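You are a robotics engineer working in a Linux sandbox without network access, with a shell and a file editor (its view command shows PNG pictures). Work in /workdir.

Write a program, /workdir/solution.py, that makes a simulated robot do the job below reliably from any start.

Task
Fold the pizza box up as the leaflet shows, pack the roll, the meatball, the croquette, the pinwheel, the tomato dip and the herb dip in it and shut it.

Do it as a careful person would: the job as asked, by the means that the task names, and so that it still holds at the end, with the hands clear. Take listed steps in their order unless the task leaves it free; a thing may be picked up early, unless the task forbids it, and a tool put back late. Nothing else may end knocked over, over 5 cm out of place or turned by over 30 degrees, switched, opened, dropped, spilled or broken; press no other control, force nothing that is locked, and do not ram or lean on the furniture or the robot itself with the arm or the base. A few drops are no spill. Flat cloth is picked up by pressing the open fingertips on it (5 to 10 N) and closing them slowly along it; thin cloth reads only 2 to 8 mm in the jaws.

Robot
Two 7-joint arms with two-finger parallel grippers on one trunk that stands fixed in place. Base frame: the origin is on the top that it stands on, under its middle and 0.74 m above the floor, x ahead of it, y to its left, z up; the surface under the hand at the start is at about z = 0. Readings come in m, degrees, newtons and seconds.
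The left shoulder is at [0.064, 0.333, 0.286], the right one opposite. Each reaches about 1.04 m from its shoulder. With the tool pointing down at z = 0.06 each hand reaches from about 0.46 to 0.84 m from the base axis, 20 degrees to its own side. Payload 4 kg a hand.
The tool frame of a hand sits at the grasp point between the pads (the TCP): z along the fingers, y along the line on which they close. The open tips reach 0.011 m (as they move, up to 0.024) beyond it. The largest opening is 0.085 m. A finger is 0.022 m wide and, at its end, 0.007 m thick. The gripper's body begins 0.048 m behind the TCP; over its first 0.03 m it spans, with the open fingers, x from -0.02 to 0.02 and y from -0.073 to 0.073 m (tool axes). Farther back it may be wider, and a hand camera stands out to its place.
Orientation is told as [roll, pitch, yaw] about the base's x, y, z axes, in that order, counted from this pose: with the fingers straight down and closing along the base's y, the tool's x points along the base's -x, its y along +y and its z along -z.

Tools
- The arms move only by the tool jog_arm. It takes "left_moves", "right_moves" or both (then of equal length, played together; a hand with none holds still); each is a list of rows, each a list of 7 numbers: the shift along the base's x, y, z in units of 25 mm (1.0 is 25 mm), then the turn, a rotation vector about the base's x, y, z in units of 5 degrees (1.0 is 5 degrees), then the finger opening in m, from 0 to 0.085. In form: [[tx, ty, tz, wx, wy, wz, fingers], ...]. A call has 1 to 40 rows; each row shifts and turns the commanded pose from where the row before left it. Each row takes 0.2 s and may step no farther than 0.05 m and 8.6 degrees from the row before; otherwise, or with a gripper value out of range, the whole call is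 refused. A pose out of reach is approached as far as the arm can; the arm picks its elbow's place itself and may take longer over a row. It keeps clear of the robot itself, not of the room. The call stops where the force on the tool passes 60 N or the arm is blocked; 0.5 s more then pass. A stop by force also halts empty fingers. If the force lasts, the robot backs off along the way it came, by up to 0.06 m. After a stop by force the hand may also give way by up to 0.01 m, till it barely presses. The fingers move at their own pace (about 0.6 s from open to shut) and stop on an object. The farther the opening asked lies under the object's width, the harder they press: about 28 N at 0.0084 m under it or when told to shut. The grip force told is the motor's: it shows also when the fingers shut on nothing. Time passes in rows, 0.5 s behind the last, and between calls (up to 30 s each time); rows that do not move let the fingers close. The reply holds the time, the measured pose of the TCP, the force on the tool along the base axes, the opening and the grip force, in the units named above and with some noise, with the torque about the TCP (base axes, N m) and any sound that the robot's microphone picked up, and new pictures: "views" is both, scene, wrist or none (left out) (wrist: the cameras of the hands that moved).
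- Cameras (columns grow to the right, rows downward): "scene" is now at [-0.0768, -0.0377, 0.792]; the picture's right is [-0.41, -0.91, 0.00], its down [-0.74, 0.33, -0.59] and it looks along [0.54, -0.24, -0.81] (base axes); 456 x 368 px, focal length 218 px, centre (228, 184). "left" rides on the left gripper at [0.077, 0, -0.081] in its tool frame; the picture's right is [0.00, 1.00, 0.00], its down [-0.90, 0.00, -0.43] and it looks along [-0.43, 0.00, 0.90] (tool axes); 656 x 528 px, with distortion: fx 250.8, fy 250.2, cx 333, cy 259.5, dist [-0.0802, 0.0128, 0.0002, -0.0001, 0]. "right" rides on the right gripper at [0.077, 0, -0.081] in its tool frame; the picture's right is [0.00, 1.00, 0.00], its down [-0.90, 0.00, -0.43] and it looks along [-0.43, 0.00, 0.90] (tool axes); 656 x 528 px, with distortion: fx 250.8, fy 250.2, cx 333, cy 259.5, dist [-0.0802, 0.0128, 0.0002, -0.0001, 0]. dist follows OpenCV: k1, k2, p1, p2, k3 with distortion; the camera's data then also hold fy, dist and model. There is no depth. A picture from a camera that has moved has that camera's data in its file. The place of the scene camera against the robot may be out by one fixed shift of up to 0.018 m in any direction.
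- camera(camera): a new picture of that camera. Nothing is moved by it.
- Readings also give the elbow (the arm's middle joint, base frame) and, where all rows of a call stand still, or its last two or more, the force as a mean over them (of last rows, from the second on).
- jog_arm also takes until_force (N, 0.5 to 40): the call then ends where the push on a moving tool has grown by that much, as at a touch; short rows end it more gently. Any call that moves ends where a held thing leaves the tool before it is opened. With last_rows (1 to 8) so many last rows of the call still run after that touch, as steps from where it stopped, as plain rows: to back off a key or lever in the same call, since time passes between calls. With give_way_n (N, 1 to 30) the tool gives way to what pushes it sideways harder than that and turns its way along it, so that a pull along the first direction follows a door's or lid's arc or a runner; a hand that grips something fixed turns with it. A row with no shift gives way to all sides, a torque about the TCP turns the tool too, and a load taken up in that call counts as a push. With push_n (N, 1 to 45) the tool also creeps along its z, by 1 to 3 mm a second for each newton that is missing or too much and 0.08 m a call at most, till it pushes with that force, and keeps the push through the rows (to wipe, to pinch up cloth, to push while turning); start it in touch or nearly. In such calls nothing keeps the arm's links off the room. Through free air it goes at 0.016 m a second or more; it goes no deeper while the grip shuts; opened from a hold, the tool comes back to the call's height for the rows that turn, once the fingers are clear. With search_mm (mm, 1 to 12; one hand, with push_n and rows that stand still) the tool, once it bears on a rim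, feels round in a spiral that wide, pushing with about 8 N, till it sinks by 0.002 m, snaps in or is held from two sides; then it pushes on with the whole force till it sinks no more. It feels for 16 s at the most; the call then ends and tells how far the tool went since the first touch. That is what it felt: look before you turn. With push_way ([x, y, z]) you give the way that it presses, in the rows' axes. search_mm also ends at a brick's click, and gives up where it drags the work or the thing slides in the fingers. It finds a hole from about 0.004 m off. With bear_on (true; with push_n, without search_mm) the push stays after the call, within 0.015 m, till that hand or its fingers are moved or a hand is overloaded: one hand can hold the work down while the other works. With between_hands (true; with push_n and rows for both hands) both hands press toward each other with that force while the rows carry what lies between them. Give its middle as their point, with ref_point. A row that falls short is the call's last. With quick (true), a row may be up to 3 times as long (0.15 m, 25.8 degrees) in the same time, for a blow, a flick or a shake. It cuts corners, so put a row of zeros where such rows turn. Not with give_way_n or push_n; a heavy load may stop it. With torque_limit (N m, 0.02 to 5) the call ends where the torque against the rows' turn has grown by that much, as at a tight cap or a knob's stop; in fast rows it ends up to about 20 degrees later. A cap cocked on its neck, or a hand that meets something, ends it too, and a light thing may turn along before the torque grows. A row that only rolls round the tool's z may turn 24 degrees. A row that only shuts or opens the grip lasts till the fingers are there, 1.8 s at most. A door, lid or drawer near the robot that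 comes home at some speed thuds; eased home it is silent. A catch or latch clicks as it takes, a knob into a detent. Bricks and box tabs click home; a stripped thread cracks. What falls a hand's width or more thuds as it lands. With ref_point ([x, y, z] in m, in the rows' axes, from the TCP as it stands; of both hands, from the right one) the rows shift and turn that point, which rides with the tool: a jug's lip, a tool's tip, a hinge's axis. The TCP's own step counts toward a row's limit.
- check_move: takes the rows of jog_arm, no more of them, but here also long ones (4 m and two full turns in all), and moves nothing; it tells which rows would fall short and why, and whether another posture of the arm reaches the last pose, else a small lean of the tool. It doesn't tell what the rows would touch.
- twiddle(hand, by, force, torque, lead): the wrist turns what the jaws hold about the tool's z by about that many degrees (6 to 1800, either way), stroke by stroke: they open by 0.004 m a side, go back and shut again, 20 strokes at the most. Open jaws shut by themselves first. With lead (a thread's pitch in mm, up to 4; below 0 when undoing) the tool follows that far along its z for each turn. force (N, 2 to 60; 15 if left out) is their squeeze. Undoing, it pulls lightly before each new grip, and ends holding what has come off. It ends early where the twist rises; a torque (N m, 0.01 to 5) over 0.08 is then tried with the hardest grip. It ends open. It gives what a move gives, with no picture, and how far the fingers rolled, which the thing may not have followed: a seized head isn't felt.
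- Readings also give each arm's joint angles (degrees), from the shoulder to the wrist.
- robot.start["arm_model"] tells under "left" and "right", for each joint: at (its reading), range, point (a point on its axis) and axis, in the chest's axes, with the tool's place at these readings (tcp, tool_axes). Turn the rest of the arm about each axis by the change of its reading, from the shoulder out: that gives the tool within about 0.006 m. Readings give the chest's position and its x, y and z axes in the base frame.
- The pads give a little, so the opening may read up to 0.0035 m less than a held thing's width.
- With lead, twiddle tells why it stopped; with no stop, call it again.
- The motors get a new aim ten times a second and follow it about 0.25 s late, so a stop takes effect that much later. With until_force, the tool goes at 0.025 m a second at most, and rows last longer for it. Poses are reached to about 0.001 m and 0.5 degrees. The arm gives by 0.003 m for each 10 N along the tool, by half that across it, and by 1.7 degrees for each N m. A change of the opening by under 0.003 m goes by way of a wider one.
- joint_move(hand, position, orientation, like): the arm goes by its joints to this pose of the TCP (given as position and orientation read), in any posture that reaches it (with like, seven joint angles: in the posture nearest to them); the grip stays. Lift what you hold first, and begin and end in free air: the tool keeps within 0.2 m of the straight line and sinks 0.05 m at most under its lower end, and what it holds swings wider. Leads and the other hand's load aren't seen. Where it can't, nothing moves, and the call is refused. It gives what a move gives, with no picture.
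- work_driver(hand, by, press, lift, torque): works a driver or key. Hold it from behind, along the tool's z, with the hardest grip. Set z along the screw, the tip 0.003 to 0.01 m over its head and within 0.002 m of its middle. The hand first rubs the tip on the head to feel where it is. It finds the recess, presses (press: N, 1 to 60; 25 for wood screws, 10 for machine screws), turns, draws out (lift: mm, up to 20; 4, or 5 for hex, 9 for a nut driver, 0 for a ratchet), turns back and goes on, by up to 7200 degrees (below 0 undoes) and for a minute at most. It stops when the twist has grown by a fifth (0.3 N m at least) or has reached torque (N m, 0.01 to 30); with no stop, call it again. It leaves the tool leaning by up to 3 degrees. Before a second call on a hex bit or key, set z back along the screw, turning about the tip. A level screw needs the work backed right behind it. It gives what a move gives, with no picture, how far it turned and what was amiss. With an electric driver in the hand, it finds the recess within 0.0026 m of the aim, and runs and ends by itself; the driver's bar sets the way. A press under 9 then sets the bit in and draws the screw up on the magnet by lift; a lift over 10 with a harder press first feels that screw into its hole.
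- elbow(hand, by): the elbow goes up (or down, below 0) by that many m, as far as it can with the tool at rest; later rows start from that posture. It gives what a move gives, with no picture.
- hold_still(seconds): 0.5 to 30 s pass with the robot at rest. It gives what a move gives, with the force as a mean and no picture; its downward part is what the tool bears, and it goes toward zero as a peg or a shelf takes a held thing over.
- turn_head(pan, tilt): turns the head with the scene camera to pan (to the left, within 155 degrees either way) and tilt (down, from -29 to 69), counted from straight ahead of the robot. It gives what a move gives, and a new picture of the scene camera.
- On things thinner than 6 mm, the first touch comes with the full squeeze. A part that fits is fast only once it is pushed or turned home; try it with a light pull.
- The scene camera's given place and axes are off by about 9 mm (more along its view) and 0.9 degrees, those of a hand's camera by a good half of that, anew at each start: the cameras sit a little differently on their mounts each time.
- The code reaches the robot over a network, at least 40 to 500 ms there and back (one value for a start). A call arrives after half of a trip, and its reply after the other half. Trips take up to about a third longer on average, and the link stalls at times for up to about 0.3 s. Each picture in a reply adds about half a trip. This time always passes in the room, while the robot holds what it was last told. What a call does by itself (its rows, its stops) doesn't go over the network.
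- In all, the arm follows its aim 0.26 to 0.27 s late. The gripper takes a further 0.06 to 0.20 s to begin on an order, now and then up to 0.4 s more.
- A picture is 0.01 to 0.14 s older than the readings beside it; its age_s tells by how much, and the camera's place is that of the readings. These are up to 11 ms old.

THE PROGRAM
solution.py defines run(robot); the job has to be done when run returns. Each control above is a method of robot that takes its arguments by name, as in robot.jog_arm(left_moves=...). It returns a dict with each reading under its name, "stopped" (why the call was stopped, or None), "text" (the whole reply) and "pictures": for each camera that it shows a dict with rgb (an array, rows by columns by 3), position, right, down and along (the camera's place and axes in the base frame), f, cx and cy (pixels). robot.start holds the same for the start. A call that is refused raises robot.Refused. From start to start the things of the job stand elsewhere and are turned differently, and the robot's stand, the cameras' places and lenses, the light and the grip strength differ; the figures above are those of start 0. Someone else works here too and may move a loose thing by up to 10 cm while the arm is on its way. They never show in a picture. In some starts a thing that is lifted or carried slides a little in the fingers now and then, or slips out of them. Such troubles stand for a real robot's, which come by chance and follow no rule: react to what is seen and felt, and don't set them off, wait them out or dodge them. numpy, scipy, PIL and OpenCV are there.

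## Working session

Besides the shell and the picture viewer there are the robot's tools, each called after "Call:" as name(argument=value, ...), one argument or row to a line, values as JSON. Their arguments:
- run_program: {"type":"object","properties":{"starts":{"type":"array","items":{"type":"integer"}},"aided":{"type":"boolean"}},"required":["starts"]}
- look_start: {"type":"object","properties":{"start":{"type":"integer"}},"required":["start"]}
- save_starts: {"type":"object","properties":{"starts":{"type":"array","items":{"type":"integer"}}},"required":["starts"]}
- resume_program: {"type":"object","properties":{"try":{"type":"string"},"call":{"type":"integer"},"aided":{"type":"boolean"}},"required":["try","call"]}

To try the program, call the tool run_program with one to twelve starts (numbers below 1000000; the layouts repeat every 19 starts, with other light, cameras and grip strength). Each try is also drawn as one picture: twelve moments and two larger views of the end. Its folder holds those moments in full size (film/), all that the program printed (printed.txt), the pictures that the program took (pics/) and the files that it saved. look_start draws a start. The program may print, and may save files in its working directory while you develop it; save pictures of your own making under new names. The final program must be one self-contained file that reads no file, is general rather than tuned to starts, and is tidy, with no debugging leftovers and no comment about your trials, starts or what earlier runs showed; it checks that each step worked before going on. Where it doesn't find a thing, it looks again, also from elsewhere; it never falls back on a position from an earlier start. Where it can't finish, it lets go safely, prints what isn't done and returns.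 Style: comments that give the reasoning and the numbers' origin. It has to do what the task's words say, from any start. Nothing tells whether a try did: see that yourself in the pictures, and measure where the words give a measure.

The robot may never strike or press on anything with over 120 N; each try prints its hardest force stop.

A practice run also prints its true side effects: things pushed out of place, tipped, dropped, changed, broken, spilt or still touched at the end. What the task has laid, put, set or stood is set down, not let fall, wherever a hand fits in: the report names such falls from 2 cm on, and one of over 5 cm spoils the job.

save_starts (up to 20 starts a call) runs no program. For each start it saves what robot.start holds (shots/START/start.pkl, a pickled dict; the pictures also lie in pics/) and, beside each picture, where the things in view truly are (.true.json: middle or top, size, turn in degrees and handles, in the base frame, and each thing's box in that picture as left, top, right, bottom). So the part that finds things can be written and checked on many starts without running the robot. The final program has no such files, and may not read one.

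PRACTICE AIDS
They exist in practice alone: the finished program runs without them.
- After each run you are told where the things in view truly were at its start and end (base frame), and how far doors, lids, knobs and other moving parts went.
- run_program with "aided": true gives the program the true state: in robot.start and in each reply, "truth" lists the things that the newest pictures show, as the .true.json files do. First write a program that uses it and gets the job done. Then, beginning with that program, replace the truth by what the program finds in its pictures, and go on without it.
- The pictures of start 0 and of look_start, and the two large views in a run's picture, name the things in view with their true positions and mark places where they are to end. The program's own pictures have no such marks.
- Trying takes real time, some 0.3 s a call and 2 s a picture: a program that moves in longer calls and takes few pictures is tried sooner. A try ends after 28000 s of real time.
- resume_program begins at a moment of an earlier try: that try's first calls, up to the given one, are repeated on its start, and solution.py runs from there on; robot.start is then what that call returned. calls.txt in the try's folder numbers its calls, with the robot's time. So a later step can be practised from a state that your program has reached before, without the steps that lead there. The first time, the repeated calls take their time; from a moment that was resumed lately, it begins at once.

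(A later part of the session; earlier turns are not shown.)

```bash
cd /workdir && ls && wc -l src/*.py dev/*.py && cat mk.sh ed.py lg lc
```

```text
__pycache__
data
dev
e1.py
ed.py
g.py
geo.py
k0.py
last.py
lc
ld
lg
maps.py
mk.sh
off.py
old
pics
runs
shots
solution.py
src
start0
t1.py
t10.py
t11.py
t12.py
t13.py
t14.py
t15.py
t16.py
t17.py
t18.py
t19.py
t2.py
t20.py
t21.py
t22.py
t23.py
t24.py
t25.py
t26.py
t3.py
t4.py
t5.py
t6.py
t7.py
t8.py
t9.py
tab.py
vl.py
vo.py
vs.py
vt.py
   138 src/a_geometry.py
   245 src/b_arms.py
   121 src/c_box.py
   294 src/d_sight.py
   104 src/e_things.py
   108 src/f_room.py
   263 src/g_steps.py
   166 src/h_plan.py
   345 src/i_worker.py
   360 src/j_job.py
    11 src/k_run.py
    26 dev/e1.py
    27 dev/e2.py
    16 dev/e3.py
    20 dev/e4.py
    19 dev/e5.py
    41 dev/e6.py
    21 dev/e7.py
    45 dev/e8.py
   121 dev/harness.py
   118 dev/lib.py
    28 dev/s1.py
    32 dev/x.py
    18 dev/x1.py
  2687 total
#!/bin/bash
# mk.sh [stop=TEXT] [detail=f,g] [RUN CALL]
cd /workdir; python3 - "$@" <<'P'
import sys,pickle,glob,zlib
o=dict(x.split('=',1) for x in sys.argv[1:] if '=' in x); a=[x for x in sys.argv[1:] if '=' not in x]; r=None
if a:
    h=pickle.load(open('runs/'+a[0].replace('_','_start')+'/hist.pkl','rb')); r=zlib.compress(pickle.dumps((h[int(a[1])],h['room'])))
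open('solution.py','w').write(''.join(open(f).read() for f in sorted(glob.glob('src/[a-j]*.py')))+f'RESUME={r!r}\nSTOP={o.get("stop")!r}\nDETAIL={o.get("detail","").split(",")!r}\n'+open('dev/harness.py').read())
P
python3 -m py_compile solution.py
def sub(f,a,b,n=1):
    p='/workdir/'+(f if '/' in f else [x for x in __import__('glob').glob('src/'+f+'_*.py')][0]); s=open(p).read()
    assert s.count(a)==n,(f,s.count(a),a[:60]); open(p,'w').write(s.replace(a,b))
def between(f,a,b,new):
    p='/workdir/'+(f if '/' in f else [x for x in __import__('glob').glob('src/'+f+'_*.py')][0]); s=open(p).read()
    assert s.count(a)==1,(f,s.count(a),a[:60]); i=s.index(a); j=s.index(b,i+1) if b else len(s); open(p,'w').write(s[:i]+new+s[j:])
#!/bin/bash
# lg RUN [from [to]] : log without quiet lines; lg -s RUNS.. : summary
cd /workdir
if [ "$1" = -s ]; then shift; for r in "$@"; do for d in runs/${r}_*; do echo "## $(basename $d): $(grep -c '^== ' $d/log.txt) marks; $(grep '^== ' $d/log.txt | tail -1)"; grep -E '^(FAILED|EXC|DONE|END)|REFUSED' $d/log.txt | cut -c1-200; done; done; exit; fi
awk -v a=${2:-0} -v b=${3:-99999} -v all=$4 '{if(match($0,/#[0-9]+/))n=substr($0,RSTART+1,RLENGTH-1)+0; if(n>=a&&n<=b&&(all!=""||substr($0,1,1)!="."))print}' runs/${1/_/_start}/log.txt | sed 's/  */ /g; s/\[ /[/g; s/ \]/]/g' | cut -c1-230
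#!/bin/bash
# compact log
/workdir/lg $1 $2 $3 $4 | sed -E 's/ [0-9]+s ([a-z_]+)/ \1/; s/ w0\.[0-9]//; s/the commanded pose.*//' | cut -c1-150
```

```bash
cd /workdir && cat src/a_geometry.py src/b_arms.py src/c_box.py
```

```text
"""Fold a pizza box from its flat blank, pack six things in it and shut it.

Lengths are in mm, angles in degrees and forces in N throughout.
"""
import itertools
import re
from collections import namedtuple

import cv2
import numpy as np
from scipy import ndimage, sparse
from scipy.linalg import block_diag
from scipy.optimize import linear_sum_assignment
from scipy.sparse.csgraph import dijkstra
from scipy.spatial.transform import Rotation


class Failed(Exception):
    """A step did not work."""


class Blocked(Failed):
    """There is no free way for an arm."""


# ---------------------------------------------------------------- geometry

HANDS = ("left", "right")
OTHER = {"left": "right", "right": "left"}
OPEN = 85.0
X, Y, Z = np.eye(3)

# tip: the point midway between the fingertips' ends; R: the tool's axes; w: the opening.
# The fields may also be arrays that hold many poses.
Pose = namedtuple("Pose", "tip R w")


def vec(*values):
    return np.array(values, float)


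def sind(angle):
    return np.sin(np.radians(angle))


def cosd(angle):
    return np.cos(np.radians(angle))


def dot(a, b):
    return np.einsum("...i,...i", a, b)


def norm(v):
    return np.sqrt(dot(v, v))


def unit(v):
    return v / np.maximum(norm(v), 1e-9)[..., None]


def wrap(angle):
    return (angle + 180) % 360 - 180


def azimuth(v):
    return np.degrees(np.arctan2(v[1], v[0]))


def turn(axis, angle=1.0):
    return Rotation.from_rotvec(np.multiply.outer(angle, axis), degrees=True).as_matrix()


def turn_between(first, second):
    return Rotation.from_matrix(second @ first.T).as_rotvec(degrees=True)


def down(camera, lean=0.0, toward=0.0):
    """Fingers down, the camera on the side `camera`, the wrist leaning to the side `toward`."""
    return turn(vec(-sind(toward), cosd(toward), 0), lean) @ turn(Z, camera) @ np.diag([1.0, -1.0, -1.0])


def tip_reach(w):
    """Fingertips beyond the TCP: 11 open, 24 shut, on the arc of a 57.5 mm link."""
    return np.sqrt(57.5 ** 2 - (w / 2 - 5.5) ** 2) - 33.0


def tcp_of(pose):
    return pose.tip - pose.R[..., 2] * np.asarray(tip_reach(pose.w))[..., None]


def with_opening(pose, w):
    """The same TCP with another opening."""
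    return Pose(tcp_of(pose) + pose.R[:, 2] * tip_reach(w), pose.R, w)


def shifted(pose, by):
    return pose._replace(tip=pose.tip + by)


def raised(pose, z):
    """The pose lifted straight up until the fingertips are at least that high."""
    return shifted(pose, Z * np.maximum(z - pose.tip[..., 2:], 0))


def blend(a, b, t):
    return Pose(a.tip + (b.tip - a.tip) * t, turn(turn_between(a.R, b.R), t) @ a.R, a.w + (b.w - a.w) * t)


def stack(poses):
    return poses if isinstance(poses, Pose) else Pose(*(np.array(field, float) for field in zip(*poses)))


def disc(radius):
    return cv2.getStructuringElement(cv2.MORPH_ELLIPSE, (2 * int(radius) + 1,) * 2)


class Frame:
    """A frame turned about the vertical."""

    def __init__(self, origin=(0, 0), yaw=0.0):
        self.origin = vec(*origin, 0)[:3]
        self.yaw = wrap(yaw)
        self.R = turn(Z, yaw)

    def point(self, local):
        return np.asarray(local, float) @ self.R.T + self.origin

    def local(self, point):
        return (np.asarray(point, float) - self.origin) @ self.R

    def pose(self, tip, R, w=0.0):
        return Pose(self.point(tip), self.R @ R, w)

    def child(self, origin, yaw=0.0):
        return Frame(self.point(vec(*origin, 0)[:3]), self.yaw + yaw)


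# ---------------------------------------------------------------- the arms

# From robot.start["arm_model"] with all joints at zero: a ball shoulder, an elbow and a ball wrist.
UPPER_ARM, FOREARM, WRIST_TO_TCP = 420.8, 314.3, 309.5
SIDE = {"left": 1, "right": -1}
SHOULDER = {hand: vec(60, 330 * SIDE[hand], 285.8) for hand in HANDS}
JOINT_LIMITS = vec(170, 121, 170, 144, 165, 115, 163)

# Balls that cover a hand, as seen by the other hand's camera:
# x, y, the share of the opening that adds to y, z from the TCP when shut, radius.
FINGER_BALLS = np.array([(0, 4, .5, 13, 11), (0, 5, .5, -6, 13), (0, 16, .5, -26, 17),
                         (0, 34, .27, -45, 17), (0, 48, .1, -64, 16)])
HAND_BALLS = np.vstack([FINGER_BALLS, FINGER_BALLS * vec(1, -1, -1, 1, 1),
                        [(0, 0, 0, -68, 30), (0, 0, 0, -100, 41), (77, 0, 0, -92, 30), (55, 0, 0, -125, 25)],
                        [(0, 0, 0, z, 46) for z in (-140, -182, -225, -267, -WRIST_TO_TCP)]])
FOREARM_SHARES = np.linspace(0, 6 / 7, 7)[:, None]
UPPER_ARM_SHARES = np.linspace(.4, .88, 5)[:, None]
RADII = np.r_[HAND_BALLS[:, 4], [48] * len(FOREARM_SHARES), [52] * len(UPPER_ARM_SHARES)]

# Balls (x, y, z, radius) that cover the arms' feet, the head's post with its foot, and the head.
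BODY = np.array([(60, 330 * s, z, r) for s in (1, -1)
                 for z, r in ((0, 50), (45, 50), (90, 50), (135, 50), (180, 50), (230, 55), (286, 66))]
                + [(0, 0, 0, 57), (0, 0, 45, 57), (0, 0, 85, 50), (58, 0, 103, 30), (-100, 0, 790, 100)]
                + [(-5 - .14 * h, 0, 100 + h, 30) for h in range(0, 640, 40)], float)


def hand_balls(pose):
    x, y, share, z, _ = HAND_BALLS.T
    w = np.asarray(pose.w)[..., None]
    pulled_back = (tip_reach(0) - tip_reach(w)) * np.abs(2 * share)
    local = np.stack(np.broadcast_arrays(x, y + share * w, z - pulled_back), -1)
    return tcp_of(pose)[..., None, :] + local @ np.swapaxes(pose.R, -1, -2)


def link_balls(hand, elbow, pose):
    """The middles of the balls that cover an arm; their radii are RADII."""
    on_hand = hand_balls(pose)
    elbow, wrist = elbow[..., None, :], on_hand[..., -1:, :]
    return np.concatenate([on_hand, elbow + FOREARM_SHARES * (wrist - elbow),
                           SHOULDER[hand] + UPPER_ARM_SHARES * (elbow - SHOULDER[hand])], -2)


def postures(hand, poses):
    """Joint angles, covering balls and spare reach for each pose, with the elbow straight up."""
    poses = stack(poses)
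    shoulder, side, tool = SHOULDER[hand], SIDE[hand], poses.R[..., 2]
    wrist = tcp_of(poses) - WRIST_TO_TCP * tool
    span, line = norm(wrist - shoulder), unit(wrist - shoulder)
    along = (UPPER_ARM ** 2 - FOREARM ** 2 + span ** 2) / (2 * span)
    off = np.sqrt(np.maximum(UPPER_ARM ** 2 - along ** 2, 1))
    elbow = shoulder + along[..., None] * line + off[..., None] * unit(Z - line * line[..., 2:])
    upper, fore = unit(elbow - shoulder), unit(wrist - elbow)
    hinge, wrist_hinge = unit(np.cross(Z, line)), unit(np.cross(fore, tool))

    def angle(a, b, axis):
        return np.degrees(np.arctan2(dot(np.cross(a, b), axis), dot(a, b)))

    joints = np.stack([-side * angle(Y, hinge, Z), angle(Z, upper, hinge), 0 * span, angle(upper, fore, hinge),
                       side * angle(hinge, wrist_hinge, fore), angle(fore, tool, wrist_hinge),
                       side * angle(wrist_hinge, -poses.R[..., 1], tool)], -1)
    return joints, link_balls(hand, elbow, poses), UPPER_ARM + FOREARM - span


def arm_at(hand, joints, w):
    """Forward kinematics: the elbow's place and the hand's pose."""
    q = joints * vec(-SIDE[hand], 1, SIDE[hand], 1, SIDE[hand], 1, SIDE[hand]) + vec(0, 0, 0, 0, 0, 0, 180)
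    upper = Rotation.from_euler("ZY", q[..., :2], degrees=True).as_matrix()
    fore = upper @ Rotation.from_euler("ZY", q[..., 2:4], degrees=True).as_matrix()
    tool = fore @ Rotation.from_euler("ZYZ", q[..., 4:], degrees=True).as_matrix()
    elbow = SHOULDER[hand] + UPPER_ARM * upper[..., 2]
    tip = elbow + FOREARM * fore[..., 2] + (WRIST_TO_TCP + tip_reach(w)) * tool[..., 2]
    return elbow, Pose(tip, tool, w + 0 * tip[..., 0])


def gaps(balls, obstacles):
    """For each posture's balls, the smallest gap to the obstacle balls (x, y, z, radius)."""
    centres = obstacles[:, :3]
    squares = dot(balls, balls)[..., None] + dot(centres, centres) - 2 * balls @ centres.T
    return ((np.sqrt(np.maximum(squares, 0)) - obstacles[:, 3]).min(-1, initial=999) - RADII[:balls.shape[-2]]).min(-1)


def as_obstacle(balls):
    return np.c_[balls.reshape(-1, 3), np.resize(RADII[:balls.shape[-2]], balls.size // 3)]


def swept(hand, poses):
    """The room that an arm takes up in these poses, as obstacle balls."""
    return as_obstacle(postures(hand, poses)[1])


class Arms:
    """Moves the two arms and keeps track of the poses that they were told."""

    def __init__(self, robot, room):
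        self.robot = robot
        self.room = room
        self.reply = robot.start
        self.told = {hand: self.measured(hand) for hand in HANDS}
        self.clicks = 0
        self.load = None  # While a thing is carried: the hand, the thing's name and the pose where it was taken.

    def measured(self, hand):
        R = Rotation.from_euler("xyz", self.reply[hand + "_orientation"], degrees=True).as_matrix() @ down(180)
        w = self.reply[hand + "_width"] * 1000
        return Pose(np.array(self.reply[hand + "_position"]) * 1000 + R[:, 2] * tip_reach(w), R, w)

    def joints(self, hand):
        return np.array(self.reply[hand + "_joint angles"])

    def force(self, hand):
        return np.array(self.reply[hand + "_contact_force"])

    def elbow(self, hand):
        return np.array(self.reply[hand + "_elbow"]) * 1000

    def balls(self, hand):
        return as_obstacle(link_balls(hand, self.elbow(hand), self.measured(hand)))

    def ease(self, hand, poses, avoid=None, bent=12):
        """For each pose the smallest margin, mm or about as many degrees, to any limit or obstacle."""
        joints, balls, spare = postures(hand, poses)
        margins = [((JOINT_LIMITS - np.abs(joints)) * vec(1, 1, 1, 4, 1, 2, 1)).min(-1),
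                   (self.room.clearance(balls) - RADII).min(-1),
                   # A nearly straight wrist or elbow makes the joints race.
                   2 * (joints[..., 5] - bent), spare - 12]
        return np.min(margins + ([] if avoid is None else [gaps(balls, avoid)]), 0)

    def send(self, paths, **options):
        """One call with a pose for each row. Returns why it stopped, if it did."""
        for hand, path in paths.items():
            options[hand + "_moves"] = [
                np.r_[(tcp_of(pose) - tcp_of(last)) / 25, turn_between(last.R, pose.R) / 5,
                      np.clip(pose.w, 0, OPEN) / 1000].tolist() for last, pose in zip([self.told[hand]] + path, path)]
        self.reply = self.robot.jog_arm(**options)
        self.told.update({hand: path[-1] for hand, path in paths.items()})
        self.clicks += sum(heard.count("click") for heard in re.findall("heard:.*", self.reply["text"]))
        short = "out of reach" in self.reply["text"]
        # Rows count from the commanded pose, which a stop sets back to where the hands are.
        for hand in HANDS if self.reply["stopped"] else paths if short else ():
            self.told[hand] = with_opening(self.measured(hand), self.told[hand].w)
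        return self.reply["stopped"] or ("a pose was out of reach" if short else None)

    def play(self, paths):
        """Go through equally long paths of one pose a row."""
        while any(paths.values()):
            aims = dict(self.told)
            stopped = self.send({hand: path[:40] for hand, path in paths.items()})
            if not stopped:
                paths = {hand: path[40:] for hand, path in paths.items()}
            elif "left the tool" in stopped and not self.load:
                # Card that both fingers touch counts as held, so leaving it ends the call. Go on from there,
                # and let a hand that was pressing take up its push again.
                done = int(re.search(r"row (\d+)", stopped + " row 40").group(1))
                rest = {hand: paths[hand][min(done, len(paths[hand]) - 1):] if hand in paths else [aims[hand]]
                        for hand in HANDS}
                count = max(map(len, rest.values()))
                paths = {hand: [blend(self.told[hand], path[0], t)._replace(w=path[0].w) for t in (.25, .5, .75)]
                         + path + path[-1:] * (count - len(path) + 1) for hand, path in rest.items()}
            else:
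                raise Failed("a move was stopped: %s" % stopped)

    def move(self, hand, *poses, pace=25.0, rest=0):
        """Straight lines that start and end gently, at up to `pace` mm a row."""
        path, last = [], self.told[hand]
        for pose in poses:
            length, angle = norm(pose.tip - last.tip), norm(turn_between(last.R, pose.R))
            count = int(max(1.5 * length / pace, angle / 5, np.sqrt(length / 1.5), np.sqrt(angle))) + 1
            path += [blend(last, pose, t * t * (3 - 2 * t)) for t in np.arange(1, count + 1) / count]
            last = pose
        self.play({hand: path + path[-1:] * rest})

    def trace(self, hand, poses, pace=5.0, rest=2):
        """Through the poses at an even pace, for work in contact. Rows at rest give a mean force."""
        self.trace_both({hand: poses}, pace, rest)

    def creep(self, hand, poses):
        """From pose to pose with a pause at each, since creases take a second to yield."""
        for pose in poses:
            self.trace(hand, [pose], rest=5)

    def trace_both(self, routes, pace=5.0, rest=2):
        paths = {hand: [self.told[hand]] for hand in routes}
        for poses in zip(*routes.values()):
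            legs = [(path[-1], pose) for path, pose in zip(paths.values(), poses)]
            count = int(max(max(norm(b.tip - a.tip) / pace, norm(turn_between(a.R, b.R)) / 4) for a, b in legs)) + 1
            for path, (a, b) in zip(paths.values(), legs):
                path += [blend(a, b, t) for t in np.arange(1, count + 1) / count]
        self.play({hand: path[1:] + path[-1:] * rest for hand, path in paths.items()})

    def grip(self, hand, w):
        """Set the opening with the TCP at rest; returns the opening reached."""
        self.play({hand: [with_opening(self.told[hand], w)] * 3})
        return self.measured(hand).w

    def swing(self, hand, pose):
        """A move by the joints, which ends with the elbow straight up."""
        orientation = Rotation.from_matrix(pose.R @ down(180).T).as_euler("xyz", degrees=True)
        try:
            self.reply = self.robot.joint_move(hand=hand, position=(tcp_of(pose) / 1000).tolist(),
                                               orientation=orientation.tolist(),
                                               like=postures(hand, pose)[0].tolist())
        except self.robot.Refused:
            self.trace(hand, [Pose(*fields) for fields in zip(*self.way(hand, [self.told[hand], pose]))], pace=25)
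            return
        self.told[hand] = pose
        if self.reply["stopped"]:
            self.told[hand] = with_opening(self.measured(hand), pose.w)
            raise Failed("a move was stopped: %s" % self.reply["stopped"])

    @staticmethod
    def way(hand, stops):
        """The poses along joint moves through these stops."""
        joints = postures(hand, stops)[0]
        legs = [np.linspace(a, b, int(np.max(np.abs(b - a) / vec(2, 2, 2, 3, 5, 4, 10))) + 3)[1:]
                for a, b in zip(joints, joints[1:])]
        return arm_at(hand, np.vstack(legs), stops[0].w)[1]

    def travel(self, hand, goals, floor, avoid=()):
        """Go to one of the goals, best the first, with the fingertips over `floor` and clear of the other arm."""
        start = self.told[hand]
        if norm(goals[0].tip - start.tip) + norm(turn_between(start.R, goals[0].R)) < 1:
            return
        avoid = np.vstack([self.balls(OTHER[hand]), *avoid])
        wanted = min(12, self.ease(hand, [start, goals[0]._replace(w=start.w)], avoid).min() - 3)
        random = np.random.default_rng(0)
        best_margin, best = -np.inf, None
        for attempt in range(900):
            # First the direct way, then ever wider detours from both of its ends.
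            goal, spread = goals[attempt // 20 % len(goals)]._replace(w=start.w), min(15 + 3 * attempt, 150)
            detours = [shifted(pose, random.normal(0, spread, 3) * vec(1, 1, 0) * random.uniform()
                               + Z * random.uniform(0, 2 * spread)) for pose in (start, goal)] if attempt else []
            if detours and self.ease(hand, detours, avoid).min() < wanted:
                continue
            way = self.way(hand, [start] + detours + [goal])
            margin = min(self.ease(hand, way, avoid, -90).min(), way.tip[:, 2].min() - floor + 20)
            if margin > best_margin:
                best_margin, best = margin, detours + [goal]
            if margin >= wanted:
                break
        if best_margin < min(wanted, 0):
            raise Blocked("no free way for the %s arm" % hand)
        for pose in best:
            self.swing(hand, pose)


# ---------------------------------------------------------------- the box

CARD = 3.0
Panel = namedtuple("Panel", "parent hinge outward outline")


def symmetric(*half):
    return list(half) + [(-u, v) for u, v in half[::-1]]


# The flat blank, measured in pictures from above. From the middle of its floor u runs to the right and v toward
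# the lid. Each panel has a point on its crease and the direction in which it lies from there.
PANELS = {
    "floor": Panel(None, (0, 0), 0, symmetric((96.5, -78.2), (96.5, 74.7))),
    "front wall": Panel("floor", (0, -78.2), -90, symmetric((98.5, -118.3), (98.5, -78.2))),
    "wall top": Panel("front wall", (0, -118.3), -90, symmetric((93.5, -125), (93.5, -118.3))),
    "inner wall": Panel("wall top", (0, -125), -90,
                        symmetric((36, -163), (37, -166), (69, -166), (70, -163), (90.5, -163), (93.5, -125))),
    "back wall": Panel("floor", (0, 74.7), 90, symmetric((96, 74.7), (96, 114.8))),
    "lid": Panel("back wall", (0, 114.8), 90, symmetric((92, 114.8), (92, 257.6))),
    "flap": Panel("lid", (0, 257.6), 90, symmetric((86, 257.6), (76, 289.5))),
}
for _name, _s in SIDE.items():
    for _part, _parent, _hinge, _outward, _outline in (
            ("side", "floor", (96.5, 0), 90 + 90 * _s, [(96.5, -75), (136, -75), (136, 71.5), (96.5, 71.5)]),
            ("front ear", _name + " side", (117, -75), -90,
             [(100, -126), (125, -126), (134, -107), (134, -75), (100, -75)]),
            ("back ear", _name + " side", (117, 71.5), 90,
             [(100, 71.5), (134, 71.5), (134, 98), (124, 118), (100, 118)]),
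            ("wing", "lid", (92, 198), 90 + 90 * _s,
             [(92, 120.5), (103, 125), (113, 137), (124.5, 157), (124.5, 239), (92, 251.5)])):
        PANELS[_name + " " + _part] = Panel(_parent, (-_s * _hinge[0], _hinge[1]), _outward,
                                            [(-_s * u, v) for u, v in _outline][::-_s])
CREASES = list(PANELS)[1:]


def cut_pattern():
    """The blank as a picture of panel numbers, 2 px a mm, and points along all rims with their outward normals."""
    pattern, rim = np.full((1200, 1200), -1, np.int8), []
    for index, panel in enumerate(PANELS.values()):
        corners = np.array(panel.outline, float)
        cv2.fillPoly(pattern, [np.round(corners * 2 + 600).astype(np.int32)], index)
        for a, b in zip(corners, np.roll(corners, -1, 0)):
            count, way = int(norm(b - a) / 6), unit(b - a)
            rim += [(index, *(a + (b - a) * (k + .5) / count), CARD / 2, way[1], -way[0], 0) for k in range(count)]
    rim = np.array(rim)
    return pattern, rim[:, 0].astype(int), rim[:, 1:4], rim[:, 4:]


PATTERN, RIM_PANEL, RIM, RIM_NORMAL = cut_pattern()


def hangs_on(name, crease):
    return name is not None and (name == crease or hangs_on(PANELS[name].parent, crease))


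MOVED_BY = np.array([[hangs_on(name, crease) for crease in CREASES] for name in PANELS])


class Box(Frame):
    """Where the box stands and how far each crease is folded."""

    def __init__(self, origin=(0, 0), yaw=0.0, folds=None):
        super().__init__(origin, yaw)
        self.folds = {**dict.fromkeys(CREASES, 0.0), **(folds or {})}

    def folded(self, folds):
        return Box(self.origin, self.yaw, {**self.folds, **folds})

    def crease(self, name, along=0.0):
        """A frame on a crease of the flat blank: x points out over the panel, y runs along the crease."""
        return self.child(PANELS[name].hinge, PANELS[name].outward).child((0, along))

    def placements(self):
        """For each panel the turn and shift that take it from the flat blank to where it is."""
        placed = {None: (self.R, self.origin)}
        for name, panel in PANELS.items():
            R, shift = placed[panel.parent]
            hinge = vec(*panel.hinge, CARD / 2)
            fold = turn(vec(sind(panel.outward), -cosd(panel.outward), 0), self.folds.get(name, 0.0))
            placed[name] = (R @ fold, shift + R @ (hinge - fold @ hinge))
        return [np.array(part) for part in zip(*(placed[name] for name in PANELS))]

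    def outlines(self):
        return [np.array([(u, v, CARD / 2) for u, v in panel.outline]) @ R.T + shift
                for panel, R, shift in zip(PANELS.values(), *self.placements())]

    def first_hit(self, eye, rays):
        """After how many of its lengths each ray from the eye first meets card; infinite if it doesn't."""
        R, shift = self.placements()
        eye, way = dot((eye - shift)[:, None], R.transpose(0, 2, 1))[:, None], rays @ R
        nearest = np.full(len(rays), np.inf)
        for level in (0, CARD):
            share = (level - eye[..., 2]) / (way[..., 2] + 1e-9)
            cells = np.clip((eye[..., :2] + share[..., None] * way[..., :2]) * 2 + 600.5, 0, 1199).astype(int)
            hit = (PATTERN[cells[..., 1], cells[..., 0]] == np.arange(len(R))[:, None]) & (share > 0)
            nearest = np.minimum(nearest, np.where(hit, share, np.inf).min(0))
        return nearest

    def mirrored(self, eye, rays):
        """Whether each ray meets the mirror image of raised card in the steel table."""
        heights = -eye[2] - rays[:, 2] * self.first_hit(eye * vec(1, 1, -1), rays * vec(1, 1, -1))
        return np.isfinite(heights) & (heights > 2 * CARD)

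    def at(self, origin, yaw):
        return Box(origin, yaw, self.folds)

    def points(self):
        """Points all over the card and along its rims, under 20 apart."""
        R, shift = self.placements()
        rows, columns = np.nonzero(PATTERN[12::36, 24::36] >= 0)
        index = np.r_[PATTERN[12::36, 24::36][rows, columns], RIM_PANEL[::3]]
        flat = np.vstack([np.c_[columns * 18 - 288, rows * 18 - 294, 0 * rows], RIM[::3]])
        return dot(R[index], flat[:, None]) + shift[index]

    def balls(self, above=48):
        """Balls that cover the card above that height; the walls are 43 high."""
        points = self.points()
        return np.c_[points, np.full(len(points), 6)][points[:, 2] > above]
```

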